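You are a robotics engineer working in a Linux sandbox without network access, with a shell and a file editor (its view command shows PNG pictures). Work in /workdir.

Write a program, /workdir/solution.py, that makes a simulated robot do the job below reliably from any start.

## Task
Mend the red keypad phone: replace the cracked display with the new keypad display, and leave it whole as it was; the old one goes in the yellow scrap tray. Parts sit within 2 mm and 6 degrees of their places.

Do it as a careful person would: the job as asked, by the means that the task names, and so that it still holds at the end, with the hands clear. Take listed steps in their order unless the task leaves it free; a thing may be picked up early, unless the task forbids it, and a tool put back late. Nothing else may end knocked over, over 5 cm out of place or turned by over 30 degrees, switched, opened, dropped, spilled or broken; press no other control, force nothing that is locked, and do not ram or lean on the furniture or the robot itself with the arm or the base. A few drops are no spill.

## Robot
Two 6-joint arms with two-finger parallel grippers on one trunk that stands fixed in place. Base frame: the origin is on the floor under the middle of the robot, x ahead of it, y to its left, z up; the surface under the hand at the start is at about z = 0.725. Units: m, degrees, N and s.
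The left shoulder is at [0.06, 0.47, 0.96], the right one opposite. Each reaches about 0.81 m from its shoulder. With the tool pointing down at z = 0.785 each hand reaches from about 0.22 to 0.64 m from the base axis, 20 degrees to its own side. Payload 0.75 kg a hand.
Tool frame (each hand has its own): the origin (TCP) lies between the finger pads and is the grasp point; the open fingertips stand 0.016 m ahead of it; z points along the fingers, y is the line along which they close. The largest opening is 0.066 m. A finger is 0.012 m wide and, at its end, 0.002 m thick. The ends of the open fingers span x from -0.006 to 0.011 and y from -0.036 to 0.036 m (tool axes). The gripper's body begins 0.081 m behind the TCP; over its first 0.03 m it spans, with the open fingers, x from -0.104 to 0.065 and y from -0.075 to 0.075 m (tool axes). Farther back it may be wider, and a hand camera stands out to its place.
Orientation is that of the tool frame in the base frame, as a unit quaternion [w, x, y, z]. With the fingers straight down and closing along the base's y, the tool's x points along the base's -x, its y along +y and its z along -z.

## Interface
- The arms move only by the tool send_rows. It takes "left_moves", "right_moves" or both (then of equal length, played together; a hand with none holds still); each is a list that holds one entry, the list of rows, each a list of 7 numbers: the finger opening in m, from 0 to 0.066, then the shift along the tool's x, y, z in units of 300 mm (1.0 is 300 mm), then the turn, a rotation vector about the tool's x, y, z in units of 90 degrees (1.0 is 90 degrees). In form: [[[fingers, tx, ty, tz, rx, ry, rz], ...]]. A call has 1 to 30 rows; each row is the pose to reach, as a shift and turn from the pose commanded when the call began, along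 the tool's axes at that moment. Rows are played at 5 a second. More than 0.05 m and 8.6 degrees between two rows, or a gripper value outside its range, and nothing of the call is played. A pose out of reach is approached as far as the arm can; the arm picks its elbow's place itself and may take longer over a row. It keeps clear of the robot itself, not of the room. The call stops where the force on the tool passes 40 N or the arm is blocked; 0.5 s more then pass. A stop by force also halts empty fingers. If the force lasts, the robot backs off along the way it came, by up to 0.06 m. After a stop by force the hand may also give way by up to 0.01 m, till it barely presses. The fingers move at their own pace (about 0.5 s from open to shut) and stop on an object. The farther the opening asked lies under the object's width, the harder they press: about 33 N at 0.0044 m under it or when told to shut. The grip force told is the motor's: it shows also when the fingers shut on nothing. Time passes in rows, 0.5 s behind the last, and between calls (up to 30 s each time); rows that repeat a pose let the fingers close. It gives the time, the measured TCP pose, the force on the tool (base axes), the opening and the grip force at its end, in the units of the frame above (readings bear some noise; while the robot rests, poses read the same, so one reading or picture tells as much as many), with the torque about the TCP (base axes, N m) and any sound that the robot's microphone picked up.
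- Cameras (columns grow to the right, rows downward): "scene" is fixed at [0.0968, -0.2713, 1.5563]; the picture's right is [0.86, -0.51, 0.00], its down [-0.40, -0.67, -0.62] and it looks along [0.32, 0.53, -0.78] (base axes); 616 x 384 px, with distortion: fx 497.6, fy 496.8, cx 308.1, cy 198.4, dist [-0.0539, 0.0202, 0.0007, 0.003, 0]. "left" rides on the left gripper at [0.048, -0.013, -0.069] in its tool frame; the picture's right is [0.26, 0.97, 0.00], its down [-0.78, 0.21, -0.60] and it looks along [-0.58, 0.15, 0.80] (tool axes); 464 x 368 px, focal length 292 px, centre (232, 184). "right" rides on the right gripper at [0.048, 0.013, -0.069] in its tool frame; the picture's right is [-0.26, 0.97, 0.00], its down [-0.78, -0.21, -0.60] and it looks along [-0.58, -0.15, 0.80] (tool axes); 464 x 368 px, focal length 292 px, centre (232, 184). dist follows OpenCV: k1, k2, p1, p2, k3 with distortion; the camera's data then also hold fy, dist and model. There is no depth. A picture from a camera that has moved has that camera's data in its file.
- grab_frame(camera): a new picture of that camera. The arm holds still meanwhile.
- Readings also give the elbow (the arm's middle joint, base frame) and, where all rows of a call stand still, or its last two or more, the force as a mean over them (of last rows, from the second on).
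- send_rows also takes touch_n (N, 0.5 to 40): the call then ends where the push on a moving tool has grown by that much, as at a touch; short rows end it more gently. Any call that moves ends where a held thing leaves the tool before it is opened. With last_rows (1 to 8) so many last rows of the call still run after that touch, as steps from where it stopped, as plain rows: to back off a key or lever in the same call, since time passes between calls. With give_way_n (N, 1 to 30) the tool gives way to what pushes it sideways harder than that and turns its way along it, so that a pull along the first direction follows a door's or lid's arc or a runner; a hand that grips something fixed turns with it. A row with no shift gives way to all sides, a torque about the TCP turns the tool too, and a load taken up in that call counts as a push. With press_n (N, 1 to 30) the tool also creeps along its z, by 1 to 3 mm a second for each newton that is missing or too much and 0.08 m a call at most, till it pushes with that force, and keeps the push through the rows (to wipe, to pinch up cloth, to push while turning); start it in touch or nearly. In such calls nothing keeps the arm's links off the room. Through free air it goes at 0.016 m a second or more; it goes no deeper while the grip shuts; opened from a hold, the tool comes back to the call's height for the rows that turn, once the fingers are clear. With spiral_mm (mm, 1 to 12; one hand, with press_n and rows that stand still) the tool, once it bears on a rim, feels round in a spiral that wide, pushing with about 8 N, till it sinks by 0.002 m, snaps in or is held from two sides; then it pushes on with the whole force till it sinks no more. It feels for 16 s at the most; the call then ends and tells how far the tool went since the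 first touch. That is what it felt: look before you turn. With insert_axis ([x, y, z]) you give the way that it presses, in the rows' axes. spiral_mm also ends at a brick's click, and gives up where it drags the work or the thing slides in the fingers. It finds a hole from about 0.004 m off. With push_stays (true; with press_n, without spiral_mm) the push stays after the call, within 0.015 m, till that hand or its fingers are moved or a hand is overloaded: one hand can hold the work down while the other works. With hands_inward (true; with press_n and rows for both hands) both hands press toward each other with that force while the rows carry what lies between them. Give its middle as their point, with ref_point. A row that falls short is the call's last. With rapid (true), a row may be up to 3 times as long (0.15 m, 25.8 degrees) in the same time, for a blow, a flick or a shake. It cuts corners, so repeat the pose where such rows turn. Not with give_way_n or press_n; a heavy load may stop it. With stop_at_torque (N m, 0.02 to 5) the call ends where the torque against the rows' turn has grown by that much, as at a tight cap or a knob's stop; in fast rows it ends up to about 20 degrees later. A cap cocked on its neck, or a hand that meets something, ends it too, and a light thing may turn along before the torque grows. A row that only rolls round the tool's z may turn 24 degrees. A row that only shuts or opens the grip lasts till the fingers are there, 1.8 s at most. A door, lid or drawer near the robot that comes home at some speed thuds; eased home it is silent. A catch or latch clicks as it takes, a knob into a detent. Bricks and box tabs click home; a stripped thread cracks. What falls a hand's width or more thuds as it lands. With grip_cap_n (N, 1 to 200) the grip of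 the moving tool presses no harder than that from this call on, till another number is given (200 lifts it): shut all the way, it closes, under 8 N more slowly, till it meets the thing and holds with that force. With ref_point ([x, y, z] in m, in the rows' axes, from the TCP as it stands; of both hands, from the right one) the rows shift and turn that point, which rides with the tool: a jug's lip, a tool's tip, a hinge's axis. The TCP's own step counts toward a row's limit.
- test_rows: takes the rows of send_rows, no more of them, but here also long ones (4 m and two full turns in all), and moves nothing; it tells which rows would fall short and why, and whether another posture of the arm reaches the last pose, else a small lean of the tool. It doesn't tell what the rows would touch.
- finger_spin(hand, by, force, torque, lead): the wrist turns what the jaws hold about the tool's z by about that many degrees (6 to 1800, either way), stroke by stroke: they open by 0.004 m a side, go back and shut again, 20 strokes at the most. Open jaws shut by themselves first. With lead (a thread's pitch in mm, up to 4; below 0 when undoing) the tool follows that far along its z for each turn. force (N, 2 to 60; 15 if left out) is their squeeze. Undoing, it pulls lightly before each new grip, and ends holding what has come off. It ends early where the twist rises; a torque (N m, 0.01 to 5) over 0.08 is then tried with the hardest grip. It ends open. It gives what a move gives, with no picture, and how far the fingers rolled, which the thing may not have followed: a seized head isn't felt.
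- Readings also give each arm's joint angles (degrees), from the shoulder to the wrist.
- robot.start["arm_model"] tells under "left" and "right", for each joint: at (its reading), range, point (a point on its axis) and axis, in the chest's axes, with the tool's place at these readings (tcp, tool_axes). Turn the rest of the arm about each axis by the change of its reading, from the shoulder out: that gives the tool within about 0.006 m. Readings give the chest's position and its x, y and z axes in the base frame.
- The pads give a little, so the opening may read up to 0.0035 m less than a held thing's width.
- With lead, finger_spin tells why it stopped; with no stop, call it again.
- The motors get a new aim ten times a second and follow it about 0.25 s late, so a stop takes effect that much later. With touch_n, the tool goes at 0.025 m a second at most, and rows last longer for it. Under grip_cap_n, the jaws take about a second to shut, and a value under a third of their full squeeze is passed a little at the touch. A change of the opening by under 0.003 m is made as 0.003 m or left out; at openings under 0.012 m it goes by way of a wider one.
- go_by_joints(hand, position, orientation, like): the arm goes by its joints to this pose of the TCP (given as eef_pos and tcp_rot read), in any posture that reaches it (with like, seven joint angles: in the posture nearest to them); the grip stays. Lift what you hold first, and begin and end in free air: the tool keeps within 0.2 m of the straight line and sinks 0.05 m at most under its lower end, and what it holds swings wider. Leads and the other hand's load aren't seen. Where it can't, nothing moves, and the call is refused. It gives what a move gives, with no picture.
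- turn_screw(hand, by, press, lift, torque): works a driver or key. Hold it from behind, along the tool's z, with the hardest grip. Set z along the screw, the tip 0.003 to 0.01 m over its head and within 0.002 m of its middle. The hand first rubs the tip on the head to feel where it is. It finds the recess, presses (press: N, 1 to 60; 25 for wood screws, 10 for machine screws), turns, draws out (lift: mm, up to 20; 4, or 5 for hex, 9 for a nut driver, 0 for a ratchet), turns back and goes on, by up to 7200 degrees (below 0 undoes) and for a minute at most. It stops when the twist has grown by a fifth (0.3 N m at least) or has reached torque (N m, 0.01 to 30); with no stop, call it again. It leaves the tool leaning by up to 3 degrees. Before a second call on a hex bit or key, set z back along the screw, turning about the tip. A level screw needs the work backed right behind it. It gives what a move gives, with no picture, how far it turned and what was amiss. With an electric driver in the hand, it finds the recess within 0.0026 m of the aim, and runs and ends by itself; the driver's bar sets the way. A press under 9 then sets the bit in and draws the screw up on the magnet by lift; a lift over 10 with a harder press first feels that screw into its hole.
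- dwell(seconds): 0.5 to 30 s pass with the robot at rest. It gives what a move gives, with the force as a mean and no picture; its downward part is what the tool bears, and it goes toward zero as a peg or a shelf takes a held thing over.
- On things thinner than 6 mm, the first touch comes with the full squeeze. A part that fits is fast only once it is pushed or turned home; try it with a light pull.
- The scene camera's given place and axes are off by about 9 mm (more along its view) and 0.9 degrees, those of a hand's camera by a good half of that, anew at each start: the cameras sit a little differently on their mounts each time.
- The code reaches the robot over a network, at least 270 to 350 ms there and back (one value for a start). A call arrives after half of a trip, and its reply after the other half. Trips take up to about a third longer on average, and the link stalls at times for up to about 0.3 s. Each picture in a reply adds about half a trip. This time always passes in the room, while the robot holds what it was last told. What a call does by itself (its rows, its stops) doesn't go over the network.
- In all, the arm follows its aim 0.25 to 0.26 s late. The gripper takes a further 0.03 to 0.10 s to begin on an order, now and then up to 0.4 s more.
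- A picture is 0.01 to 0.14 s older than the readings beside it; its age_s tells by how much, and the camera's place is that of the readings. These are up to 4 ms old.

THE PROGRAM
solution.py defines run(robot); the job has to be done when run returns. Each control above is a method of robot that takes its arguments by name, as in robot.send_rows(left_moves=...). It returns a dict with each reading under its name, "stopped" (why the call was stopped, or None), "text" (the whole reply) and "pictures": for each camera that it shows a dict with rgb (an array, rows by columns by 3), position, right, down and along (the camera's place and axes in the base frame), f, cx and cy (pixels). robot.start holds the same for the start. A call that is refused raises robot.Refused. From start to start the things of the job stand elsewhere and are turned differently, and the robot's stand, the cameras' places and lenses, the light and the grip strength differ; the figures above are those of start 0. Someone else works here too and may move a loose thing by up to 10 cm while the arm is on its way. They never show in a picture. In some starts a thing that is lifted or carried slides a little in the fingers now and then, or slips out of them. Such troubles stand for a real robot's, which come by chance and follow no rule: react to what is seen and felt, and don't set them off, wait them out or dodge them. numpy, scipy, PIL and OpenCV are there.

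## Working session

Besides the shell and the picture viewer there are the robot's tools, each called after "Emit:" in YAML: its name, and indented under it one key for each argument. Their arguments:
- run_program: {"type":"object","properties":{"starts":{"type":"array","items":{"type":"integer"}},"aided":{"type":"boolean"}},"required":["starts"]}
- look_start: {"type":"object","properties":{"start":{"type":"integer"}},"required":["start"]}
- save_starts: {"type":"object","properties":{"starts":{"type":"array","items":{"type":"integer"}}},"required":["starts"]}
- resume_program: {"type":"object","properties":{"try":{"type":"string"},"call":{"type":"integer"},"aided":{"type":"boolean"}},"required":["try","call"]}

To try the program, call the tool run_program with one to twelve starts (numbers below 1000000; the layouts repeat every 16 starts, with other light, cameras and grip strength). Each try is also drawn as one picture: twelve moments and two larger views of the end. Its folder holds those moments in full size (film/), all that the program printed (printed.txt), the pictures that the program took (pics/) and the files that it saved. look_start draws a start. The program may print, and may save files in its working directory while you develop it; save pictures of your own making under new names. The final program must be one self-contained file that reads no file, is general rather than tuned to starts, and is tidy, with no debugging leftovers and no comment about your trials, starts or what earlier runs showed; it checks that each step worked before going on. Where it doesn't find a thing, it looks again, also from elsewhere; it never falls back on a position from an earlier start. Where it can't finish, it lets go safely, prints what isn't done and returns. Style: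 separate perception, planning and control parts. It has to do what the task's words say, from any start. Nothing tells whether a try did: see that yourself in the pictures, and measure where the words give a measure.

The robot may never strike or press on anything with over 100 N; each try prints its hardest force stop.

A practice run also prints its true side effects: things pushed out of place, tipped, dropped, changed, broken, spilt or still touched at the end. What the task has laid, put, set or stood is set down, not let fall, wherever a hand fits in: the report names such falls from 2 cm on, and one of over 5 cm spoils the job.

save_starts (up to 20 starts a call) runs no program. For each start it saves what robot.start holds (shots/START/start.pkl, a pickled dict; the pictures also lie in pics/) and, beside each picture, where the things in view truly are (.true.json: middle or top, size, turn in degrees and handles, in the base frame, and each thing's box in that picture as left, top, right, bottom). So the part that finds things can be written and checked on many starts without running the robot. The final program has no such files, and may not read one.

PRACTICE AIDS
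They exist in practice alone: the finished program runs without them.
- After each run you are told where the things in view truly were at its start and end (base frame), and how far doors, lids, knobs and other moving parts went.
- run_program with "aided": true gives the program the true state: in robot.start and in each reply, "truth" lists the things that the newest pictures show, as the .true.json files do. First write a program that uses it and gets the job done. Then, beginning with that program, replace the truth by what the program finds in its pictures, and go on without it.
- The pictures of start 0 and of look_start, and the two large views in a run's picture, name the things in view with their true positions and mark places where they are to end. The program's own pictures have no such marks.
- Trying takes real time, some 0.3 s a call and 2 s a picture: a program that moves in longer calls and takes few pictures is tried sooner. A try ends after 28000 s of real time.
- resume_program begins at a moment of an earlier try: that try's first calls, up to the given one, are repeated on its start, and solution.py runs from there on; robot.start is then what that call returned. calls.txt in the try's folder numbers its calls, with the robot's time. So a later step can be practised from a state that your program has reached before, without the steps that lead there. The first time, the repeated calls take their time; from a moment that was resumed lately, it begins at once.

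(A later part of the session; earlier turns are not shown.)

```bash
cd /workdir; cat src/a_geom.py src/b_see.py
```

```text
"""Replaces the cracked display of a keypad phone that sits in a vice.

Cover, keypad and bezel are taken off and laid on the mat, the cracked display goes in the scrap tray, the new one
in the phone, and the other parts go back in reverse order. Every thing is found by fitting its edges to the hand
cameras' pictures; the vice, seen the same way, tells where the fingers truly are.

Lengths are in mm, angles in degrees, poses are 4 x 4 matrices. The bench's frame lies on the mat under the
phone's middle, with x toward the display ("far") and z up.
"""
import functools
import itertools

import cv2
import numpy as np
from scipy.spatial.transform import Rotation


# ---------------------------------------------------------------- geometry

def pose(rotation=None, position=(0.0, 0.0, 0.0)):
    m = np.eye(4)
    if rotation is not None:
        m[:3, :3] = rotation
    m[:3, 3] = position
    return m


def shift(x=0.0, y=0.0, z=0.0):
    return pose(None, (x, y, z))


def rotation_of(vector):
    return cv2.Rodrigues(np.array(vector, float))[0]


def vector_of(rotation):
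    return Rotation.from_matrix(rotation).as_rotvec()


def turn(x=0.0, y=0.0, z=0.0):
    """A pure turn, given as a rotation vector in degrees."""
    return pose(rotation_of(np.radians([x, y, z])))


def inverse(m):
    return pose(m[:3, :3].T, -m[:3, :3].T @ m[:3, 3])


def to_pose(six):
    """Shift (mm) and rotation vector (degrees) as a pose."""
    return pose(rotation_of(np.radians(six[3:])), six[:3])


def to_six(m):
    return np.r_[m[:3, 3], np.degrees(vector_of(m[:3, :3]))]


def gap(a, b):
    """How far pose `a` is shifted (mm) and turned (degrees) from `b`, along the axes in which both are given."""
    return np.r_[a[:3, 3] - b[:3, 3], np.degrees(vector_of(a[:3, :3] @ b[:3, :3].T))]


def apart(a, b):
    return np.linalg.norm((a - b)[:3, 3])


def offset(m, six):
    """The pose whose gap from `m` is `six`."""
    return pose(rotation_of(np.radians(six[3:])) @ m[:3, :3], m[:3, 3] + six[:3])


def between(a, b, most_shift, most_turn):
    """Poses in even steps from after `a` up to `b`."""
    way = to_six(inverse(a) @ b)
    count = int(max(np.linalg.norm(way[:3]) / most_shift, np.linalg.norm(way[3:]) / most_turn)) + 1
    return [a @ to_pose(way * (k + 1) / count) for k in range(count)]


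def apply(m, points):
    return np.asarray(points, float) @ m[:3, :3].T + m[:3, 3]


def square_up(matrix):
    u, _, vt = np.linalg.svd(matrix)
    return u @ vt


def unit(v):
    return v / (np.linalg.norm(v, axis=-1, keepdims=True) + 1e-12)


def heading(m):
    return np.degrees(np.arctan2(m[1, 0], m[0, 0]))


def slant(m):
    """How far (degrees) a thing is from lying flat, whichever way up."""
    return np.degrees(np.arccos(min(abs(m[2, 2]), 1.0)))


def face_down(m):
    return bool(m[2, 2] < 0)


def level(m):
    return pose(None, m[:3, 3]) @ turn(z=heading(m)) @ turn(x=180 * face_down(m))


def least_squares(residuals, x, rounds=6):
    x = np.array(x, float)
    for _ in range(rounds):
        r = residuals(x)
        jac = np.array([(residuals(x + 1e-4 * e) - r) / 1e-4 for e in np.eye(len(x))]).T
        step = np.linalg.lstsq(jac, -r, rcond=None)[0]
        x += step
        if np.abs(step).max() < 1e-3:
            break
    return x


TIP = shift(3.4, 0.0, 16.0)
FINGER_HALF, FINGER_THICK, WIDE_OPEN = 4.86, 2.25, 66.0


class Kinematics:
    """Pose of the point between the fingertips for six joint angles (degrees), and back."""

    def __init__(self, start, hand):
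        model = start["arm_model"][hand]
        self.moving = [i for i, axis in enumerate(model["axis"]) if np.linalg.norm(axis) > 0.5]
        chest = np.array(start["chest position"])
        self.rest = np.array(model["at"])[self.moving]
        self.range = np.array(model["range"])[self.moving]
        self.points = (np.array(model["point"])[self.moving] + chest) * 1000
        self.axes = unit(np.array(model["axis"])[self.moving])
        self.tip = pose(square_up(np.array(model["tool_axes"]).T), (model["tcp"] + chest) * 1000) @ TIP
        self.shoulder = self.points[1]
        self.wrist = apply(inverse(self.tip), self.points[4])
        self.span = np.linalg.norm(self.points[2] - self.shoulder) + np.linalg.norm(self.points[4] - self.points[2])

    def chain(self, joints):
        """The fingertips' pose, and each joint's axis and a point on it."""
        m, axes, points = np.eye(4), [], []
        for axis, point, angle in zip(self.axes, self.points, np.radians(joints - self.rest)):
            axes.append(m[:3, :3] @ axis)
            points.append(apply(m, point))
            r = rotation_of(axis * angle)
            m = m @ pose(r, point - r @ point)
        return m @ self.tip, np.array(axes), np.array(points)

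    def forward(self, joints):
        return self.chain(joints)[0]

    def joints_for(self, target, near):
        joints = np.array(near, float)
        for _ in range(60):
            m, axes, points = self.chain(joints)
            miss = gap(target, m)
            if np.abs(miss).max() < 1e-4:
                break
            jac = np.vstack([np.radians(np.cross(axes, m[:3, 3] - points)).T, axes.T])
            step = np.linalg.solve(jac.T @ jac + 1e-4 * np.eye(6), jac.T @ miss)
            joints += step * min(1.0, 12.0 / np.abs(step).max())
        return joints

    def torques(self, joints, force):
        """The joints' torques (N m) for a force (N) at the fingertips."""
        tip, axes, points = self.chain(joints)
        return (axes * np.cross(tip[:3, 3] - points, force)).sum(1) / 1000

    def loads(self, joints):
        """How much of the arm's own weight (kg m) each joint bears."""
        tip, axes, points = self.chain(joints)
        masses = ((0.7, points[2], 2), (0.8, points[4], 4), (1.0, apply(tip, (0, 0, -130)), 6))
        return sum((np.arange(6) < borne_by) * (axes * np.cross(place - points, (0, 0, -mass))).sum(1)
                   for mass, place, borne_by in masses) / 1000

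    def spare_reach(self, target):
        return self.span - np.linalg.norm(apply(target, self.wrist) - self.shoulder)

    def swing(self, target):
        """How far (degrees) the camera's side of the hand is turned outward from pointing away from the shoulder."""
        away = target[:2, 3] - self.shoulder[:2]
        outward = np.sign(self.shoulder[1]) * (away[0] * target[1, 0] - away[1] * target[0, 0])
        return np.degrees(np.arctan2(outward, away @ target[:2, 0]))


# -------------------------------------------------------------- perception

BRIGHT = np.array([1.0, 1.0, 1.0]) / 3
RED = np.array([1.0, -0.5, -0.5])
GREEN = np.array([-0.5, 1.0, -0.5])
YELLOW = np.array([0.6, 0.2, -0.8])
BLUE_ON_GREEN = np.array([0.0, -1.0, 1.0])
STEEL = np.array([1.1, -0.425, -0.425])
STEEL_ON_BLUE = np.array([1.0, 0.0, -1.0])
ANY = np.zeros(3)


def contrast(step, tint):
    """How much a step in colour rises along `tint`; for the tint ANY, its size."""
    return np.where(tint.any(-1), (step * tint).sum(-1), 0.5 * np.linalg.norm(step, axis=-1))


class Edges:
    """Sample points of a thing's edges. Across each, toward the inside, the colour rises along `tint`."""

    def __init__(self, points, along, outward, tint):
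        self.points = np.array(points, float)
        self.along, self.outward, self.tint = (
            np.array(np.broadcast_to(a, self.points.shape), float) for a in (along, outward, tint))

    def __add__(self, other):
        return Edges(*(np.vstack([a, b]) for a, b in zip(self.fields(), other.fields())))

    def fields(self):
        return self.points, self.along, self.outward, self.tint

    def where(self, keep):
        return Edges(*(a[keep] for a in self.fields()))

    def untinted(self):
        return Edges(self.points, self.along, self.outward, ANY)

    def moved(self, m):
        r = m[:3, :3].T
        return Edges(apply(m, self.points), self.along @ r, self.outward @ r, self.tint)

    def faces(self, eye):
        return ((eye - self.points) * self.outward).sum(1) > 0

    def silhouette(self, eye, bottom):
        """The outline of an upright prism with this top: walls that face the eye show their foot."""
        points = self.points.copy()
        points[self.faces(eye), 2] = bottom
        return Edges(points, self.along, self.outward, self.tint)

    def not_behind(self, eye, low, high):
        """The edges that a box from `low` to `high` leaves in sight."""
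        a, b = ((np.array(corner) - self.points) / (eye - self.points + 1e-9) for corner in (low, high))
        return self.where(np.maximum(np.minimum(a, b).max(1), 0) > np.maximum(a, b).min(1))


def rectangle(x0, x1, half_width, z, tint, y=0.0, radius=1.5, spacing=1.3, sides=(0, 1, 2, 3)):
    """Edges of a level rectangle with round corners; its sides are numbered left, near, right, far."""
    corners = np.array([(x1 - radius, half_width - radius), (x0 + radius, half_width - radius),
                        (x0 + radius, radius - half_width), (x1 - radius, radius - half_width)]) + (0, y)
    points, angles = [], []
    for k in sides:
        side = corners[(k + 1) % 4] - corners[k]
        arc = int(radius * np.pi / 2 / spacing) if radius > 2 else 0
        count = max(2, int(np.linalg.norm(side) / spacing))
        points += [corners[k]] * arc + [corners[k] + side * (i + 0.5) / count for i in range(count)]
        angles += [k + (i + 0.5) / arc for i in range(arc)] + [k + 1] * count
    angles = np.array(angles) * np.pi / 2
    outward = np.c_[np.cos(angles), np.sin(angles), np.zeros(len(angles))]
    return Edges(np.c_[points, np.full(len(points), z)] + radius * outward, np.cross((0, 0, 1), outward), outward, tint)


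def block(x0, x1, half_width, z0, z1):
    return np.array([(x, y, z) for z in (z0, z1) for x in (x0, x1) for y in (-half_width, half_width)], float)


def finger_edges(opening):
    edges = None
    back = np.linspace(2, 34, 24)[:, None]
    for side in (-1, 1):
        y = side * (opening / 2 - 0.1)
        far, near = np.array([-0.357, side * 0.1, -1]), np.array([0.207, side * 0.427, -1])
        end = np.linspace(-3.4, 3.4, 10)[:, None] * (1, 0, 0) + (0, y, 0)
        finger = (Edges(end, (1, 0, 0), (0, 0, 1), -BRIGHT)
                  + Edges((-FINGER_HALF, y, 0) + back * far, far, (-1, 0, 0), -BRIGHT)
                  + Edges((FINGER_HALF, y + side * FINGER_THICK, 0) + back * near, near, (1, 0, 0), -BRIGHT))
        edges = finger if edges is None else edges + finger
    return edges


def finger_points(opening, lengths, sides=(-1, 1)):
    """Points round the fingers, at these lengths behind their ends."""
    return np.array([(x + slope * t, side * (opening / 2 + depth + flare * t), -t)
                     for side in sides for t in lengths for x, slope in ((-FINGER_HALF, -0.36), (0, 0), (FINGER_HALF, 0.21))
                     for depth, flare in ((0, 0.1), (FINGER_THICK, 0.43))])


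class Match:
    """A fitted pose (thing to camera), and how much of the thing's outline bears it out."""

    def __init__(self, found, seen, in_sight, points):
        self.pose, self.seen, self.in_sight = found, seen, in_sight
        self.share, self.whole = seen / max(in_sight, 1), seen / points

    def good(self, least=0.6):
        return self.seen >= 50 and self.share >= least


class View:
    """One picture."""

    def __init__(self, picture):
        self.image = cv2.GaussianBlur(picture["rgb"].astype(np.float32), (0, 0), 0.7)
        self.focal = picture["f"]
        self.centre = np.array([picture["cx"], picture["cy"]]) - 0.5
        self.barrel = picture["dist"][0] if "dist" in picture else 0.0
        self.camera = pose(square_up(np.array([picture["right"], picture["down"], picture["along"]]).T),
                           np.array(picture["position"]) * 1000)
        self.hidden = np.ones(self.image.shape[:2], np.uint8)
        self.hidden[3:-3, 3:-3] = 0

    def project(self, points):
        flat = points[..., :2] / np.maximum(points[..., 2:], 1.0)
        return flat * (1 + self.barrel * np.minimum((flat ** 2).sum(-1, keepdims=True), 1)) * self.focal + self.centre

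    @staticmethod
    def sample(image, pixels, kind=cv2.INTER_LINEAR):
        grid = np.clip(pixels.reshape(len(pixels), -1, 2), -9, 9999).astype(np.float32)
        values = cv2.remap(image, grid, None, kind, borderMode=cv2.BORDER_REPLICATE)
        return values.reshape(pixels.shape[:-1] + image.shape[2:])

    def shadow_of(self, points, margin=3):
        mask = np.zeros_like(self.hidden)
        hull = cv2.convexHull(np.clip(self.project(points), -4000, 4000).round().astype(np.int32))
        cv2.fillConvexPoly(mask, hull, 1)
        return cv2.dilate(mask, np.ones((2 * margin + 1, 2 * margin + 1)))

    def hide_fingers(self, mount, opening):
        for side in (-1, 1):
            self.hidden |= self.shadow_of(apply(mount, finger_points(opening, (0, 55), [side])))

    def normals(self, edges):
        """Pixels of edges given in the camera's frame, and their outward normals in the picture."""
        pixels = self.project(edges.points)
        along = unit(self.project(edges.points + 0.1 * edges.along) - pixels)
        normals = along[:, ::-1] * (1, -1)
        outward = self.project(edges.points + 0.1 * edges.outward) - pixels
        return pixels, normals * np.where((normals * outward).sum(1) < 0, -1, 1)[:, None]

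    def search(self, edges, reach, weakest=5.0):
        """For each edge point: where the picture's edge lies, if one is found within `reach` pixels."""
        pixels, normals = self.normals(edges)
        spots = np.arange(-reach - 1, reach + 1.01, 0.25)
        lines = pixels[:, None] + spots[:, None] * normals[:, None]
        profile = self.sample(self.image, lines)
        blocked = self.sample(self.hidden, lines[:, 4:-4], cv2.INTER_NEAREST) > 0
        spots, drop = spots[4:-4], np.where(blocked, 0, contrast(profile[:, :-8] - profile[:, 8:], edges.tint[:, None]))
        best = (drop * (1 - 0.4 * (spots / reach) ** 2)).argmax(1)
        peak = drop[np.arange(len(drop)), best]
        weight = np.clip(drop - 0.7 * peak[:, None], 0, None) * (np.abs(spots - spots[best][:, None]) < 2)
        offset = (weight * spots).sum(1) / (weight.sum(1) + 1e-9)
        middle = len(spots) // 2
        seen = ~blocked[:, max(middle - 6, 0):middle + 7].any(1)
        found = seen & (peak > weakest) & (best > 0) & (best < len(spots) - 1)
        return pixels + offset[:, None] * normals, normals, seen, found

    def fit(self, model, guess, sigma, reaches=(8, 5, 3, 3), start=None):
        """Fits the edges model(eye). `sigma` tells how far (mm, degrees, in the thing's axes) `guess` may be off."""
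        m = guess if start is None else start
        prior = np.diag(1 / np.array(sigma, float) ** 2)
        for reach in reaches:
            edges = model(inverse(m)[:3, 3])
            targets, normals, seen, found = self.search(edges.moved(m), reach)
            scale = max(0.45, reach / 6)
            for _ in range(5):
                points = apply(m, edges.points)
                miss = ((self.project(points) - targets) * normals).sum(1)
                depth = np.maximum(points[:, 2:], 1.0)
                slope = np.c_[normals, -(normals * points[:, :2] / depth).sum(1)] * self.focal / depth @ m[:3, :3]
                jac = np.c_[slope, np.radians(np.cross(edges.points, slope))]
                weight = found / (1 + (miss / scale) ** 2) / (3 * scale) ** 2
                info = jac.T @ (jac * weight[:, None]) + prior
                m = m @ to_pose(-np.linalg.solve(info, jac.T @ (weight * miss) + prior @ to_six(inverse(guess) @ m)))
        good = ((found & (np.abs(miss) < 1.0)) * np.where(edges.tint.any(1), 1.0, 0.85)).sum()
        self.fits = getattr(self, "fits", []) + [(edges, m, seen, found, miss)]  #DEV
        self.spread = np.sqrt(np.diag(np.linalg.inv(info)))  #DEV
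        return Match(m, good, seen.sum(), len(seen))

    def scan(self, model, guess, spans, spacing, width=2.0):
        """The shift of `guess` (along the thing's axes) at which its edges stand out best, to about `width` pixels."""
        axes = [np.arange(-int(s / spacing), int(s / spacing) + 1) * spacing for s in spans]
        shifts = np.stack(np.meshgrid(*axes, indexing="ij"), -1).reshape(-1, 3)
        edges = model(inverse(guess)[:3, 3]).moved(guess)
        image = cv2.GaussianBlur(self.image, (0, 0), width * 0.7)
        step = width * self.normals(edges)[1]
        pixels = self.project(edges.points + (shifts @ guess[:3, :3].T)[:, None])
        drop = contrast(self.sample(image, pixels - step) - self.sample(image, pixels + step), edges.tint)
        scores = (np.tanh(drop / 25) * (self.sample(self.hidden, pixels, cv2.INTER_NEAREST) == 0)).mean(1)
        return guess @ shift(*shifts[scores.argmax()])

    def sweep(self, model, frame, span, cell, count=4):
        """Likely poses, with their scores, of a thing that lies turned any way within `span` of the origin of `frame`."""
        size, border = 2 * int(span / cell) + 1, int(100 / cell)
        axis = (np.arange(size + 2 * border) - size // 2 - border) * cell
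        grid = np.stack(np.meshgrid(axis, axis, [0.0], indexing="ij"), -1)[:, :, 0]
        blurred = cv2.GaussianBlur(self.image, (0, 0), 0.5 * cell * self.focal / np.linalg.norm(frame[:3, 3]))
        blurred[self.hidden > 0] = np.nan

        @functools.lru_cache(None)
        def plan(z, tint):
            colours = self.sample(blurred, self.project(apply(frame, grid + (0, 0, z))))
            return colours @ np.float32(tint) / 20 if any(tint) else colours / 60

        def beside(point, tint):
            i, j = np.round(point[:2] / cell).astype(int) + border
            return plan(2 * round(point[2] / 2), tuple(tint))[i:i + size, j:j + size]

        yaws = np.arange(0, 360, 6)
        scores = np.zeros((len(yaws), size, size), np.float32)
        for score, yaw in zip(scores, yaws):
            edges = model(inverse(frame @ turn(z=yaw))[:3, 3]).moved(turn(z=yaw))
            edges = edges.where(np.linspace(0, len(edges.points) - 1, 70).astype(int))
            for point, out, tint in zip(edges.points, 1.2 * cell * edges.outward, edges.tint):
                drop = beside(point - out, tint) - beside(point + out, tint)
                drop = drop if tint.any() else np.linalg.norm(drop, axis=2)
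                score += np.where(np.isnan(drop), 0, np.clip(drop, -1, 1)) / 70
        likely = []
        for _ in range(count):
            k, i, j = np.unravel_index(scores.argmax(), scores.shape)
            likely.append((frame @ shift(axis[i + border], axis[j + border]) @ turn(z=yaws[k]), scores[k, i, j]))
            scores[np.arange(k - 5, k + 6) % len(yaws), max(i - 5, 0):i + 6, max(j - 5, 0):j + 6] = -1
        return likely


def find_mount(view, nominal, opening):
    """Pose of the fingertips in the camera's frame, from the fingers' own outline."""
    edges = finger_edges(opening)
    start = view.scan(lambda eye: edges, nominal, (14, 12, 16), 1.5, 3.0)
    return view.fit(lambda eye: edges, nominal, (6, 6, 8, 0.4, 0.4, 0.4), (10, 6, 4, 3, 3), start=start)


class Bearings:
    """Where the fingertips truly are on the bench (origin: on the mat under the phone's middle).

    The joints read wrong by nearly constant angles. These and the bench's place are fitted
    to all sightings of the vice; what the last sighting leaves over is carried along.
    """

    def __init__(self, kin, bench):
        self.kin, self.first = kin, bench
        self.values = np.zeros(12)
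        self.bench = bench
        self.sightings = []

    def add(self, joints, tip):
        self.sightings = [s for s in self.sightings if np.abs(s[0] - joints).max() > 3][-14:] + [(joints, tip)]
        loose = np.array([1.2, 1.0, 1.0, 1.0, 3.0, 3.0, 20, 20, 6, 0.4, 0.4, 4])

        def residuals(x):
            into = inverse(self.first @ to_pose(x[6:]))
            misses = [to_six(inverse(t) @ into @ self.kin.forward(q + x[:6])) / (0.8, 0.8, 0.8, 0.2, 0.2, 0.2)
                      for q, t in self.sightings]
            return np.r_[np.concatenate(misses), x / loose]

        self.values = least_squares(residuals, self.values, 3)
        self.bench = self.kin.forward(joints + self.values[:6]) @ inverse(tip)

    def follow(self, moved):
        """Takes the bench's frame along with a vice that has moved."""
        self.first, self.bench = self.first @ to_pose(self.values[6:]) @ moved, self.bench @ moved
        self.values[6:] = 0
        self.sightings = [(joints, inverse(moved) @ tip) for joints, tip in self.sightings]

    def tip(self, joints):
        return inverse(self.bench) @ self.kin.forward(joints + self.values[:6])

    def joints_for(self, tip, near):
        return self.kin.joints_for(self.bench @ tip, near + self.values[:6]) - self.values[:6]

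    def posture_for(self, tip):
        """The joint angles for a pose, with the elbow up and the wrist rolled whichever way its stops allow."""
        swing = self.kin.swing(self.bench @ tip)
        return self.joints_for(tip, np.array([45.0, 20.0, 80.0, 0.0, 50.0, swing - np.copysign(180, swing)]))
```

```bash
cd /workdir; cat src/b_parts.py
```

```text
# The shapes of the things, in mm. Those of the phone's parts are given as they sit on the bench.

VICE = rectangle(-79.88, 79.88, 41.87, 11.45, BLUE_ON_GREEN, radius=6.3, spacing=2.0)
JAWS = rectangle(-68.4, 68.4, 17.0, 23.35, STEEL_ON_BLUE, radius=1.0)
BODY_HALF, BODY_FLANK = 23.85, 24.8
BODY = rectangle(-55.55, 55.55, BODY_HALF, 27.05, GREEN, radius=7.0, spacing=2.0)
LEDGES = ((41.9, 11.5), (BODY_HALF, 27.5))  # y and z of the edges on which a fallen part may lean
ASKEW = (5, 5, 6, 12, 12, 6)


def vice_edges(eye, phone_top=36.0):
    """The vice, as far as the phone in it leaves it in sight."""
    vice = VICE.silhouette(eye, 0.0).not_behind(eye, (-58, -26, 19), (58, 26, 36))
    jaws = JAWS.where((np.abs(JAWS.points[:, 0]) > 58) & ~JAWS.faces(eye))
    return vice.not_behind(eye, (-70, -19, 12), (70, 19, 25)) + jaws.not_behind(eye, (-56.5, -25, 19), (56.5, 25, phone_top))


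def bench_edges(eye):
    """The vice with the phone's body in it."""
    body = BODY.where(np.abs(BODY.points[:, 1]) > 18).silhouette(eye, 20.0)
    return vice_edges(eye, 29.0) + body.not_behind(eye, (-52, -21, 28), (50, 21, 34))


def patch(x0, x1, half_width, y=0.0):
    """The low and the high corner of a level rectangle."""
    return np.array([(x0, y - half_width), (x1, y + half_width)], float)


def covers(area, points, margin):
    return ((points[..., :2] > area[0] - margin) & (points[..., :2] < area[1] + margin)).all(-1)


class Solid:
    """A block that stands on a patch, perhaps with upright holes through it."""

    def __init__(self, area, top, holes=()):
        self.area, self.top, self.holes = area, top, holes

    def clearance(self, points, margin):
        """How high each point stands over it; infinite for those that are more than `margin` beside it."""
        over = covers(self.area, points, margin)
        for hole in self.holes:
            over &= ~covers(hole, points, -margin)
        return np.where(over, points[..., 2] - self.top, np.inf)


class Thing:
    """A loose thing: an upright outline with marks on top. Its own frame lies under its middle.

    A thin `tab` may stand out from its near end (below 0) or its far end.
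    """

    def __init__(self, name, middle, bottom, size, outline, marks, holes=(), tab=0.0):
        self.name, self.size, self.tab = name, np.array(size, float), tab
        self.seat, self.over = shift(middle, 0.0, bottom), shift(z=size[2]) @ turn(x=180)
        self.outline, self.marks = outline.moved(inverse(self.seat)), marks.moved(inverse(self.seat))
        self.corners = block(-size[0] / 2, size[0] / 2, size[1] / 2, 0.0, size[2])
        self.solid = Solid(patch(-size[0] / 2, size[0] / 2, size[1] / 2), size[2], [hole - (middle, 0) for hole in holes])

    def edges(self, eye):
        return self.outline.silhouette(eye, 0.0) + self.marks

    def plain_edges(self, eye):
        """The edges as they show on a ground of any colour."""
        return self.outline.silhouette(eye, 0.0).untinted() + (self.marks.untinted() if self.solid.holes else self.marks)


class Pinch:
    """A place to grip: the fingers close along the y of `frame` on something `width` wide, less a `tab` that they may miss."""

    def __init__(self, frame, width, tab=0.0):
        self.frame, self.width, self.tab = frame, width, tab


class Part(Thing):
    """A part of the phone.

    The fingers' lowest corner grips it `foot` above its underside, on sides that are `flank` high; where those are
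    not free, they grip it lengthwise or by one of its `bars`. It goes into a pocket (`slide` 1) or over a step (-1)
    that is `depth` high. One that snaps home is pressed at `rails` to either side.
    """

    def __init__(self, *shape, tab=0.0, foot, flank, slide, depth, tilt, rails=None, bars=()):
        super().__init__(*shape, tab=tab)
        self.foot, self.flank, self.slide, self.depth, self.tilt, self.rails = foot, flank, slide, depth, tilt, rails
        length, width, _ = self.size
        across = [Pinch(shift(share * length), width) for share in (0, -0.15, 0.15, -0.3, 0.3)]
        lengthwise = Pinch(shift(tab / 2) @ turn(z=90), length + abs(tab), abs(tab))
        self.pinches = [pinch for pinch in (*across, lengthwise, *bars) if pinch.width < WIDE_OPEN]
        self.back_pinches = [Pinch(self.over @ pinch.frame, pinch.width, pinch.tab) for pinch in self.pinches]

    def pinches_at(self, where):
        return self.back_pinches if face_down(where) else self.pinches


def display(name):
    marks = (rectangle(4.6, 44.65, 15.87, 31.75, BRIGHT)
             + rectangle(-4.1, 0.5, 7.0, 28.8, -GREEN, radius=0.8, spacing=0.8, sides=(0, 1, 2)))
    outline = rectangle(0.9, 47.1, 18.1, 31.6, -GREEN, spacing=2.0)
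    return Part(name, 24.0, 26.9, (46, 36, 4.9), outline.where(off_tab(outline, 8)), marks,
                tab=-5.0, foot=2.3, flank=4.9, slide=1, depth=1.45, tilt=3.0)


def bezel():
    marks = (rectangle(4.36, 44.9, 15.9, 32.2, -STEEL)
             + rectangle(-6.9, -2.0, 10.1, 29.6, STEEL, radius=0.8, spacing=0.8, sides=(0, 1, 2)))
    outline = rectangle(-1.75, 49.85, 20.8, 32.7, STEEL)
    bars = [Pinch(shift(x, y), 4.9) for x in (0, -8, 8) for y in (-18.35, 18.35)] + [Pinch(shift(23.4) @ turn(z=90), 4.9)]
    return Part("bezel", 24.0, 29.0, (51.6, 41.6, 3.7), outline.where(off_tab(outline, 11)), marks, [patch(4.4, 44.9, 15.9)],
                tab=-5.1, foot=0.3, flank=3.7, slide=-1, depth=2.8, tilt=3.0, rails=18.4, bars=bars)


def keys():
    marks = (rectangle(-19.75, -9.17, 5.05, 36.0, RED, y=-10.7) + rectangle(-19.75, -9.17, 5.05, 35.9, GREEN, y=10.7)
             + rectangle(-46.3, -22.0, 15.7, 36.1, BRIGHT, sides=(0, 1, 2)))
    outline = rectangle(-50.6, -6.0, 19.0, 33.0, RED, sides=(0, 1, 2))
    return Part("keypad with the key board", -29.5, 26.9, (43, 38, 9.1), outline, marks,
                tab=5.2, foot=2.1, flank=4.1, slide=1, depth=1.45, tilt=3.0)


def cover():
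    marks = (rectangle(3.7, 45.1, 16.4, 35.2, -RED, radius=2.0, spacing=1.8)
             + rectangle(-47.3, -7.6, 16.9, 35.2, -RED, radius=2.0, spacing=1.8))
    outline = rectangle(-55.8, 55.8, 23.9, 35.2, RED, radius=7.2, spacing=1.8)
    return Part("cover", 0.0, 27.0, (111.8, 48, 8.2), outline, marks, [patch(3.7, 45.1, 16.4), patch(-47.3, -7.6, 16.9)],
                foot=2.5, flank=8.2, slide=-1, depth=1.35, tilt=2.0, rails=20.3, bars=[Pinch(shift(-2.0) @ turn(z=90), 11.3)])


def off_tab(outline, half_width):
    """Which points of an outline lie clear of a tab at its near end."""
    return (outline.outward[:, 0] > -0.5) | (np.abs(outline.points[:, 1]) > half_width)


COVER, KEYS, BEZEL = cover(), keys(), bezel()
OLD_DISPLAY, NEW_DISPLAY = display("cracked display"), display("new display")
DISPLAYS = {OLD_DISPLAY, NEW_DISPLAY}
TRAY_RIM = rectangle(-55, 55, 42.5, 22.0, YELLOW, radius=8.0)
TRAY = Thing("scrap tray", 0.0, 0.0, (110, 85, 22), TRAY_RIM, TRAY_RIM.where(slice(0)), [patch(-52, 52, 39.5)])


def phone_edges(eye):
    """The closed phone in its vice."""
    cover_edges = COVER.edges(eye - COVER.seat[:3, 3]).moved(COVER.seat)
    return vice_edges(eye) + cover_edges + KEYS.marks.moved(KEYS.seat)


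def tilted_starts(m):
    return [m @ turn(x, y) for x, y in ((0, 0), (14, 0), (-14, 0), (28, 0), (-28, 0), (0, 14), (0, -14))]


def find_near(view, thing, guess, sigma, spans):
    """The match of a thing within `spans` of `guess` (camera frame), or None. It may have tilted, or lie on anything."""
    def attempt(model, start, sigma):
        return view.fit(model, start, sigma, (6, 4, 3, 3), start=view.scan(model, start, spans, 1.0))

    match = attempt(thing.edges, guess, sigma)
    for starts, loose, margin in (([guess], sigma, 0.03), (tilted_starts(guess), ASKEW, 0.1)):
        if match.share < 0.8:
            rival = max((attempt(model, start, loose) for model in (thing.edges, thing.plain_edges) for start in starts),
                        key=lambda rival: rival.whole)
            if rival.whole > match.whole + margin:
                log('      RIVAL %.2f %.2f -> %.2f %.2f' % (match.share, match.whole, rival.share, rival.whole), to_six(inverse(match.pose) @ rival.pose)); view.fit(thing.plain_edges, rival.pose, (0.1,) * 6, (3,)); view.fits = view.fits[-1:]  #DEV
                match = rival
            else: view.fits = view.fits[:1]  #DEV
    return match if match.good() else None


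def shows_cracks(view, where):
    """Whether the screen of a display at `where` (camera frame) is cracked all over; None if no grey screen shows there."""
    spots = np.stack(np.meshgrid(np.arange(-15.5, 16), np.arange(-11.5, 12), [4.9]), -1)[:, :, 0]
    pixels = view.project(apply(where, spots))
    colours, clear = view.sample(view.image, pixels), view.sample(view.hidden, pixels, cv2.INTER_NEAREST) == 0
    shade, red, green = colours.mean(2), colours[clear, 0], colours[clear, 1]
    rough = np.abs(shade - cv2.medianBlur(shade, 5)) / np.median(shade)
    quarters = [np.s_[i:i + 12, j:j + 16] for i in (0, 12) for j in (0, 16)]
    means = [rough[quarter][clear[quarter]].mean() for quarter in quarters if clear[quarter].sum() > 100]
    if len(means) < 2 or np.percentile(np.abs(red - green) / (red + green + 40), 90) > 0.16:
        return None
    return min(means) > 0.03


def sightings(view, model, frames, sigma):
    """Good matches of a model in the planes of these frames (camera frame), each given with its span."""
    peaks = sorted((peak for frame, span in frames for peak in view.sweep(model, frame, span, 2.0)), key=lambda peak: -peak[1])
    starts = [start for start, score in peaks[:12] if score > 0.33]
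    if sigma is ASKEW:
        starts = [m for start in starts for m in tilted_starts(start)]
    matches = [view.fit(model, start, sigma, (6, 4, 3, 3)) for start in starts]
    return [match for match in matches if match.good(0.65) and match.whole > 0.5]


def spot(view, bench, thing, point, others):
    """The pose of a thing that a picture shows round `point` on the bench (camera frame), or None.

    It is first taken to lie flat, then to lean on something. What lies at the places of the `others` is not taken for it.
    """
    def is_it(match):
        where = inverse(bench) @ match.pose
        return (-9 < apply(where, thing.corners)[:, 2].min() < 42
                and not any(apart(where, other) < 8 for other in others)
                and not any(rival.whole > match.whole and apart(rival.pose, match.pose) < 20 for rival in matches)
                and (thing not in DISPLAYS or shows_cracks(view, match.pose) == (thing is OLD_DISPLAY)))

    flat, leaning = [(bench @ shift(*point, 3), 150)], []
    if abs(point[1]) < 110:
        flat += [(bench @ shift(z=28), 60), (bench @ shift(z=12), 80)]
        leaning = [(bench @ shift(0, side * y, z) @ turn(x=-side * tilt), 56)
                   for side in (-1, 1) for y, z in LEDGES for tilt in (22, 38, 54)]
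    searches = [(flat, (5, 5, 6, 2, 2, 5)), (flat + leaning, ASKEW)]
    if thing is TRAY:
        searches = [([(bench @ shift(*point), 150)], (5, 5, 1.5, 2, 2, 5))]
    matches, best = [], None
    for frames, sigma in searches:
        for model in (thing.edges, thing.plain_edges):
            matches += sightings(view, model, frames, sigma)
            best = max(filter(is_it, matches), key=lambda match: match.whole, default=None)
            log('   spot', view.name, thing.name, model.__name__, sigma is ASKEW, len(matches), best and (to_six(inverse(bench) @ best.pose).round(), '%.2f %.2f' % (best.share, best.whole))); view.fits = []  #DEV
            if best: view.fit(model, best.pose, (0.1,) * 6, (3,))  #DEV
            if best and best.share > 0.82:
                return inverse(bench) @ best.pose
    return inverse(bench) @ best.pose if best else None
```

```bash
cd /workdir; cat src/b_plan.py src/c_arm.py
```

```text
# ---------------------------------------------------------------- planning

class Trouble(Exception):
    """A step did not work out."""


class Snag(Trouble):
    """The fingers did not get hold of a part."""


MAT = patch(-108, 108, 230, 2)
PADS = [patch(-18, 18, 17, -95)] + [patch(x - 15, x + 15, 13, y) for x in (-50, 50) for y in (100, 185)]
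GROUND = [Solid(patch(-999, 999, 999), -4.0), Solid(MAT, 0.0)] + [Solid(pad, 7.0) for pad in PADS]
FIXTURE = [Solid(patch(-80, 80, 42), 11.5), Solid(patch(-68.5, 68.5, 17), 23.4), Solid(patch(-55.6, 55.6, BODY_HALF), 28.3)]
TRAY_INSIDE, TRAY_FLOOR = TRAY.solid.holes[0][1], 4.0
TRAY_BOTTOM = Solid(TRAY.solid.area, TRAY_FLOOR)
GRIPPER_FACE = np.array([(x, y, -97.0) for x in np.linspace(-107.4, 62, 8) for y in np.linspace(-75, 75, 7)]
                        + [(62.0, y, -78.0) for y in (-35, 0, 35)])
STAND_FRONT, STAND_TOP = 210.0, 836.0
LEANS, LOOSE_LEANS, STEEP_LEANS = range(-12, 37, 3), range(-36, 49, 6), range(27, 46, 3)
PAST_UPRIGHT = 103.0
DEEPEST_FOOT, LEAST_BITE, RELEASE = 0.3, 1.2, 7.0


def hand_pose(lean, yaw=0.0):
    """Fingers down and leaning ahead, with the camera on the far side."""
    return turn(z=yaw) @ turn(y=-lean) @ turn(x=180)


def alike(a, b, most=(25, 25, 6, 8, 8, 15)):
    """Whether two poses differ by less than `most` (mm and degrees)."""
    return bool((np.abs(gap(a, b)) < most).all())


def in_phone(where):
    return bool(abs(where[0, 3]) < 60 and abs(where[1, 3]) < 30 and where[2, 3] > 20)


def near_seat(part, where):
    """Whether a part lies in or just on its place in the phone."""
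    return alike(where, part.seat, (4, 3, 6, 6, 6, 8))


def in_tray(part, where, tray):
    return covers(TRAY.solid.area, apply(inverse(tray) @ where, part.corners), 1.0).all()


def corner_heights(part, where):
    """How far the corners of a part stand above its place in the phone: the near two, then the far two."""
    return apply(inverse(part.seat) @ where, part.corners[:4])[:, 2]


def height_over_seat(part, where, flush=0.0):
    """How far a part's highest corner stands above `flush`; infinite unless the part is lined up with its place."""
    off = np.abs(to_six(inverse(part.seat) @ where))
    return (corner_heights(part, where) - flush).max() if off[:2].max() < 1.5 and off[5] < 4 else np.inf


def beside_tray(where, tray):
    """Whether a part lies so close by the tray that the rim may hide some of it."""
    middle = (inverse(tray) @ where)[:3, 3]
    return middle[2] < 30 and covers(TRAY.solid.area, middle, 35.0) and not covers(TRAY.solid.area, middle, 0.0)


def box_round(points, margin=0.0):
    return np.array([points[:, :2].min(0) - margin, points[:, :2].max(0) + margin])


def overlap(a, b):
    return (a[0] < b[1]).all() and (b[0] < a[1]).all()


def room_for(thing, where):
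    """Boxes on the mat that a thing needs: for itself with its tab, and for the fingers that grip it."""
    length, width = thing.size[:2] / 2
    near, far = (-18, 12) if slant(where) < 6 else (-length - 20, length + 15)
    return (box_round(apply(where, block(min(thing.tab, 0) - length - 3, max(thing.tab, 0) + length + 3, width + 3, 0, 0))),
            box_round(apply(where, block(near, far, width + 12, 0, 0))))


def stand_clearance(tip):
    face = apply(tip, GRIPPER_FACE)
    return np.maximum(face[:, 0] - STAND_FRONT, face[:, 2] - STAND_TOP).min()


class Grip:
    """How a hand holds a part: `tip` is the pose of the fingertips in the part's frame; they come `play` clear of each side."""

    def __init__(self, hand, pinch, lean, yaw, foot, play):
        self.hand, self.pinch, self.lean, self.foot = hand, pinch, lean, foot
        self.tip = pinch.frame @ shift(z=foot + FINGER_HALF * abs(np.sin(np.radians(lean)))) @ hand_pose(lean, yaw)
        self.opening = min(pinch.width + 2 * play, WIDE_OPEN)

    def on(self, where, height=0.0):
        """The pose of the fingertips on a part that lies at `where`, or `height` over it on their way down."""
        tip = (level(where) if slant(where) < 2.5 else where) @ self.tip
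        return shift(*(height * unit((0, 0, 1) - tip[2, 1] * tip[:3, 1]))) @ tip


class Planner:
    """Chooses hands, grips and places. All poses are in the bench's frame."""

    def __init__(self, hands, places):
        self.hands, self.places = hands, places
        self.mat = shift()
        self.snags = []  # fingertip poses in which a grip has failed
        self.mishaps = []  # fingertip poses in which the present step has gone wrong in any way
        self.note = ()  #DEV

    def strain(self, hand, tips):
        """A cost for poses that near the end of the arm's reach or the robot's stand, roll the wrist far, or have failed."""
        kin, costs, sides = hand.arm.kin, [], set()
        failed = sum(np.abs(tip - other)[:2, 3].max() < 15 and np.abs(tip - other)[:3, :3].max() < 0.15
                     for tip in tips for other in self.mishaps)
        for tip in tips:
            tip = hand.bearings.bench @ tip
            spare = kin.spare_reach(tip)
            clear = stand_clearance(tip) if spare >= 8 else -1
            if clear < 0:
                return np.inf
            swing = kin.swing(tip)
            sides.add(swing < 0)
            costs.append(max(0, 55 - spare) ** 2 / 80 + max(0, 20 - clear) ** 2 / 40 + max(0, abs(swing) - 100) / 4)
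        return max(costs) + 12 * (True in sides) + 40 * (len(sides) - 1) + 8 * failed

    @staticmethod
    def reaches(hand, tip, margin=4.0):
        """Whether a hand gets to a pose with its joints `margin` off their stops."""
        kin = hand.arm.kin
        joints = hand.bearings.posture_for(tip)
        arrives = np.abs(to_six(inverse(tip) @ hand.bearings.tip(joints))).max() < 0.1
        within = (joints > kin.range[:, 0] + margin).all() and (joints < kin.range[:, 1] - margin).all()
        return arrives and within and stand_clearance(kin.forward(joints)) > 4

    def cheapest(self, options, margin=4.0, allowed=lambda result: True):
        """Of options (cost, hand, fingertip poses, result), the result of the cheapest that is allowed and within reach."""
        ranked = [(cost + (0 if hand.at_work else 6) + self.strain(hand, tips), hand, tips, result)
                  for cost, hand, tips, result in options]
        for cost, hand, tips, result in sorted(ranked, key=lambda option: option[0])[:2000]:
            if cost < np.inf and allowed(result) and all(self.reaches(hand, tip, margin) for tip in tips):
                self.note = ('cost %.1f' % cost, 'spare', [int(hand.arm.kin.spare_reach(hand.bearings.bench @ t)) for t in tips], 'clear', [int(stand_clearance(hand.bearings.bench @ t)) for t in tips], 'swing', [int(hand.arm.kin.swing(hand.bearings.bench @ t)) for t in tips])  #DEV
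                return result
        return None

    def clearance(self, points, part, margin=1.5):
        """How high the lowest of these points stands over whatever is under it, leaving out `part`."""
        placed = [(shift(), FIXTURE), (self.mat, GROUND)] + [
            (where, [thing.solid] + [TRAY_BOTTOM] * (thing is TRAY)) for thing, where in self.places.items() if thing is not part]
        return min(solid.clearance(local, margin).min()
                   for where, solids in placed for local in [apply(inverse(where), points)] for solid in solids)

    def grounded(self, part, where):
        """A part's pose, raised by as much as it seems to be sunk into what it lies on."""
        return shift(z=np.clip(-self.clearance(apply(where, part.corners), part, -1.5), 0, 3)) @ where

    def finger_room(self, part, where, grip, opening=None):
        """How high the open fingers stand over what lies round a part; the gripper's body must stay well clear."""
        tip = grip.on(where)
        if self.clearance(apply(tip, GRIPPER_FACE), part, 12.0) < 8:
            return -np.inf
        return self.clearance(apply(tip, finger_points(opening or grip.opening, (0, 4, 10, 20, 35, 55))), part)

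    def snags_at(self, tip):
        return sum(np.linalg.norm((tip - snag)[:2, 3]) < 9 and abs(tip[:3, 1] @ snag[:3, 1]) > 0.8 for snag in self.snags)

    def grips(self, part, where):
        """The grips across a part's middle, with their costs, in which it can be taken from where it is."""
        seated, rests = near_seat(part, where), self.grounded(part, where)
        for hand, lean, yaw, play in itertools.product(self.hands, LEANS, (0, 180), (9.0,) if seated else (5.5, 3.5)):
            grip = Grip(hand, part.pinches_at(where)[0], lean, yaw, part.foot, play)
            if self.strain(hand, [grip.on(where)]) == np.inf or self.snags_at(grip.on(where)) > (2 if seated else 0):
                continue
            if seated or (slant(where) < 6 and self.finger_room(part, rests, grip) > -0.8):
                yield (lean - 10) ** 2 / 40 + 4 * (play < 5), grip

    def loose_grips(self, part, where, leans=LOOSE_LEANS):
        """The best few grips of each kind, with their costs, for a part that leans or is hemmed in."""
        rests = self.grounded(part, where)
        for hand, pinch, yaw in itertools.product(self.hands, part.pinches_at(where), (0, 180)):
            options = []
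            for lean, play in itertools.product(leans, (5.0, 3.0)):
                deepest = Grip(hand, pinch, lean, yaw, DEEPEST_FOOT, play)
                tip = deepest.on(where)
                strain = self.strain(hand, [tip])
                room = self.finger_room(part, rests, deepest) if strain < np.inf else -np.inf
                if room > -6:
                    foot = DEEPEST_FOOT + max(0.0, 0.7 - room)
                    cost = (15 * max(0.0, 3.0 - (part.flank - foot)) + max(0.0, 2.0 - room) + 8 / play + 25 * self.snags_at(tip)
                            + (lean - 10) ** 2 / 80 + 30 * abs(tip[2, 1]) + np.linalg.norm(pinch.frame[:2, 3]) / 3)
                    options.append((cost + strain, cost, Grip(hand, pinch, lean, yaw, min(foot, part.flank - LEAST_BITE), play)))
            for _, cost, grip in sorted(options, key=lambda option: option[0])[:8]:
                if self.reaches(hand, grip.on(where)):
                    yield cost, grip

    def free_spots(self, part, origin):
        """Free places on the mat, with their costs; that grows with the way from `origin`."""
        onto_mat = inverse(self.mat)
        rooms = [room_for(thing, onto_mat @ where) for thing, where in self.places.items()
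                 if thing is not part and not in_phone(where)]
        solid = PADS + [box_round(apply(onto_mat, VICE.points), 3.0)] + [body for body, _ in rooms]
        crowding, needs = part.size[0] / 9, room_for(part, shift())
        for x, y in itertools.product(range(-80, 81, 10), range(-207, 209, 5)):
            body, fingers = (box + (x, y) for box in needs)
            if (covers(MAT, body, 0.01).all() and not any(overlap(body, box) or overlap(fingers, box) for box in solid)
                    and not any(overlap(body, box) for _, box in rooms)):
                yield np.hypot(x - origin[0], y - origin[1]) / 25 + (crowding if y < 0 else 0), self.mat @ shift(x, y)

    def in_the_way(self, part):
        """The loose parts that leave the fingers no room round a part."""
        room = room_for(part, self.places[part])[1]
        return [other for other, where in self.places.items()
                if other not in (part, TRAY) and not in_phone(where) and not in_tray(other, where, self.places[TRAY])
                and overlap(room, room_for(other, where)[0])]

    @staticmethod
    def at_seat(part, tip):
        return [part.seat @ tip, part.seat @ turn(y=part.tilt) @ tip]

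    def overturning(self, part, where):
        """A grip in which a part can be tipped past upright, and a place on its edge from which it falls on its other side."""
        spots, options = sorted(self.free_spots(part, where[:2, 3]), key=lambda spot: spot[0])[:200:4], []
        for (cost, grip), yaw in itertools.product(self.loose_grips(part, where, STEEP_LEANS), (0, 180)):
            ahead = np.sign(grip.tip[:3, 2] @ grip.pinch.frame[:3, 0])
            tipped = turn(z=yaw + heading(grip.pinch.frame)) @ turn(y=ahead * PAST_UPRIGHT) @ inverse(grip.pinch.frame)
            corners = apply(tipped, part.corners)
            foot, top = corners[corners[:, 2].argsort()[:2]].mean(0), np.ptp(corners[:, 2])
            stands = shift(*(-foot - top / 2 * unit((corners.mean(0) - foot) * (1, 1, 0)))) @ tipped
            if apply(stands @ grip.tip, GRIPPER_FACE)[:, 2].min() > 4:
                options += [(cost + far + top / 4, grip.hand, [grip.on(where), spot @ stands @ grip.tip], (grip, spot @ stands))
                            for far, spot in spots]
        return self.cheapest(options, allowed=lambda result: self.finger_room(part, result[1], result[0]) > 2)

    def parking(self, part, where):
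        """A grip, and a spot on the mat: if there is one, a spot from which the part can later be taken where it has to go."""
        seated = near_seat(part, where)
        spots = list(self.free_spots(part, (0, 0) if seated else where[:2, 3]))
        onward = self.scrapping if part is OLD_DISPLAY else self.overturning if face_down(where) else self.fitting
        plan = onward(part, where) if onward == self.overturning else None
        if plan:
            return plan
        if face_down(where):
            spots = [(far, spot @ part.over) for far, spot in spots[::2]]

        @functools.lru_cache(None)
        def leads_on(index):
            return onward(part, spots[index][1]) is not None

        def choose(grips, back, strict):
            def allowed(result):
                grip, index = result
                room = self.finger_room(part, spots[index][1], grip, grip.pinch.width + RELEASE)
                return room > -0.5 and (not strict or leads_on(index))

            return self.cheapest(
                ((cost + far, grip.hand, [grip.on(where), spot @ grip.tip] + back * self.at_seat(part, grip.tip), (grip, index))
                 for cost, grip in grips for index, (far, spot) in enumerate(spots)), allowed=allowed)

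        grips = list(self.grips(part, where))
        plan = choose(grips, seated and part is not OLD_DISPLAY, True)
        if plan is None:
            grips += self.loose_grips(part, where)
            plan = choose(grips, False, True) or choose(grips, False, False)
        return plan and (plan[0], spots[plan[1]][1])

    def fitting(self, part, where):
        """A grip in which a part can be both taken and fitted, and its place in the phone."""
        return self.cheapest((cost, grip.hand, [grip.on(where)] + self.at_seat(part, grip.tip), (grip, part.seat))
                             for cost, grip in self.grips(part, where) if not face_down(where))

    def tray_poses(self, part, tip):
        """Poses, with their costs, in which a part held so stands on the tray's floor with the fingers clear of its rim."""
        tray = self.places[TRAY]
        fingers = apply(tip, finger_points(part.size[1] + 6, (0, 20)))
        for yaw, pitch in itertools.product(range(-180, 180, 12), (0, 8, 16)):
            turned = turn(z=yaw) @ turn(y=-pitch * np.sign(tip[0, 0])) @ turn(x=0 if face_down(tip) else 180)
            low, high = box_round(apply(turned, np.vstack([part.corners, fingers])))
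            margin = (TRAY_INSIDE - (high - low) / 2).min()
            lift = TRAY_FLOOR - apply(turned, part.corners)[:, 2].min()
            yield pitch / 2 + max(0, 8 - margin), tray @ shift(*(-(low + high) / 2), lift) @ turned

    def scrapping(self, part, where):
        """A grip in which a part can be both taken and laid in the tray, and its place there."""
        return self.cheapest((cost + more, grip.hand, [grip.on(where), place @ grip.tip], (grip, place))
                             for cost, grip in self.grips(part, where) for more, place in self.tray_poses(part, grip.tip))

    def place_in_tray(self, part, hand):
        tip = inverse(hand.grasp)
        return self.cheapest(((cost, hand, [place @ tip], place) for cost, place in self.tray_poses(part, tip)), 1.5)

    def viewpoint(self, hand, point, distance):
        """A pose from which the hand's camera sees a point ahead of the fingers."""
        ahead, back = -heading(hand.bearings.bench), shift(0.47 * distance - 5, 0, -distance)
        poses = (((lean - 20) ** 2 / 60 + abs(yaw) / 8, shift(*point) @ hand_pose(lean, ahead + yaw) @ back)
                 for lean in range(5, 61, 5) for yaw in range(-60, 61, 15))
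        return self.cheapest((cost, hand, [tip], tip) for cost, tip in poses)


# ----------------------------------------------------------------- control

class Arm:
    """Moves one arm in the frame of its own readings, making up for its soft joints.

    A joint hangs off its command by as much as its load makes it sag, and its friction
    lets it follow only once the command is a further way (the slack) beyond that.
    """

    SAG = np.array([0.0, 1.15, 1.1, 4.0, 1.2, 0.0])  # degrees for each kg m
    SLACK = np.array([0.3, 0.19, 0.44, 0.17, 0.14, 0.31])  # degrees
    LOADED_SLACK = np.array([0.0, 0.56, 0.0, 0.0, 0.0, 0.0])  # degrees for each kg m
    STIFFNESS = np.array([1.0, 4.1, 3.0, 0.6, 1.6, 0.5])  # N m for each degree

    def __init__(self, robot, name):
        self.robot, self.name = robot, name
        self.kin = Kinematics(robot.start, name)
        self.fingers = WIDE_OPEN
        self.snaps = 0
        self.take_reading(robot.start)
        self.command, self.doubt = self.tip, 10.0
        self.rest()

    def rest(self):
        self.aim, self.sense = self.joints, np.zeros(6)

    def take_reading(self, reply):
        w, x, y, z = reply[self.name + "_tcp_rot"]
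        tool = pose(Rotation.from_quat([x, y, z, w]).as_matrix(), np.array(reply[self.name + "_eef_pos"]) * 1000)
        self.tip = tool @ TIP
        self.joints = self.kin.joints_for(self.tip, np.array(reply[self.name + "_joint angles"])[self.kin.moving])
        self.opening = reply[self.name + "_opening"] * 1000
        self.snaps += any(line.startswith("heard") and "snap" in line for line in reply["text"].splitlines())
        self.force = np.array(reply[self.name + "_ft_force"]); self.reply = reply  #DEV
        if extra(reply) and reply["time_s"] > 0: log('      TEXT', extra(reply))  #DEV

    def call(self, control, **arguments):
        try:
            reply = control(**arguments)
        except self.robot.Refused as refusal:
            raise Trouble(f"a move was refused ({refusal})") from refusal
        self.take_reading(reply)
        return reply

    def command_for(self, joints, sense=0.0, force=(0.0, 0.0, 0.0)):
        """The pose to command for the joints to reach these angles, each moving the way that `sense` tells."""
        loads = self.kin.loads(joints)
        slack = self.SLACK + self.LOADED_SLACK * np.abs(loads)
        push = self.kin.torques(joints, force) / self.STIFFNESS
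        return self.kin.forward(joints - self.SAG * loads + sense * slack + push)

    def play(self, tips, **options):
        """Commands these poses of the fingertips, one to a row; a step too long for a row is split."""
        steps = []
        for last, tip in zip([self.command] + tips, tips):
            steps += between(last, tip, 40.0, 7.0)
        while steps:
            back = TIP @ inverse(self.command)
            sixes = [to_six(back @ tip @ inverse(TIP)) for tip in steps[:30]]
            rows = [[self.fingers / 1000, *(six[:3] / 300).tolist(), *(six[3:] / 90).tolist()] for six in sixes]
            reply = self.call(self.robot.send_rows, **{self.name + "_moves": [rows]}, **options)
            self.command, steps = steps[len(rows) - 1], steps[len(rows):]
            if not self.check(reply):
                return False
        return True

    def check(self, reply):
        """Whether a move went its whole way. Only a thing that is let go of may end it early."""
        if not reply["stopped"] and "out of reach" not in reply["text"]:
            return True
        self.command, self.doubt = self.command_for(self.joints), 10.0
        self.rest()
        if self.fingers > 0 and "left the tool" in reply["text"]:
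            return False
        raise Trouble(f"a move ended early ({reply['stopped'] or 'out of reach'})")

    def set_fingers(self, opening, **options):
        self.fingers = min(float(opening), WIDE_OPEN)
        self.play([self.command] * 3, **options)

    def relax(self):
        """Takes off whatever the arm pushes with."""
        self.play([self.command_for(self.joints)] * 2)
        self.rest()

    def jump(self, tip, like):
        """Goes through free air by the joints, into the posture nearest to `like`."""
        tool = tip @ inverse(TIP)
        x, y, z, w = Rotation.from_matrix(tool[:3, :3]).as_quat().tolist()
        reply = self.call(self.robot.go_by_joints, hand=self.name, position=(tool[:3, 3] / 1000).tolist(),
                          orientation=[w, x, y, z], like=np.insert(like, 2, 0.0).tolist())
        self.command, self.doubt = tip, 0.1
        self.rest()
        self.check(reply)

    def move(self, goals, pace, free):
        """Goes in straight lines through sets of joint angles and ends with every joint in the middle of its slack.

        What a move that ends in free air misses by tells how far the commanded pose is mistaken.
        """
        last, tips = self.joints, []
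        for goal in goals:
            for step in between(self.kin.forward(last), self.kin.forward(goal), pace, 4.5):
                joints = self.kin.joints_for(step, last)
                tips.append(self.command_for(joints, np.clip((joints - last) / 0.04, -1, 1)))
                last = joints
            tips.append(tips[-1])
        whole = self.play(tips + [self.command_for(last)])
        self.rest()
        if free and whole:
            miss = to_six(inverse(self.kin.forward(last)) @ self.tip)
            gain, most = self.doubt / (1 + self.doubt), 2 * (1 + self.doubt)
            self.command = self.command @ to_pose(gain * np.clip(miss, -most, most))
            self.doubt = gain + 0.02

    def approach(self, joints):
        """Comes to joint angles anew from behind and above, since a joint that hardly moves ends anywhere in its slack.

        The way back in is gone by the joints, which is more exact than rows are.
        """
        tip = self.kin.forward(joints)
        outward = unit(apply(tip, self.kin.wrist) - self.kin.shoulder)
        self.move([self.kin.joints_for(shift(*((0, 0, 3) - 2.5 * outward)) @ tip, joints)], 8.0, True)
        for sense in (np.clip((joints - self.joints) / 0.04, -1, 1), 0.0):
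            self.jump(self.command_for(joints, sense), joints)

    def trace(self, path, forces):
        """Goes through a path of joint angles while it pushes with the given forces (N, base axes)."""
        tips = []
        for joints, force in zip(path, forces):
            self.sense = np.clip(self.sense + (joints - self.aim) / 0.04, -1, 1)
            self.aim = joints
            tips.append(self.command_for(joints, self.sense, force))
        self.play(tips)
```

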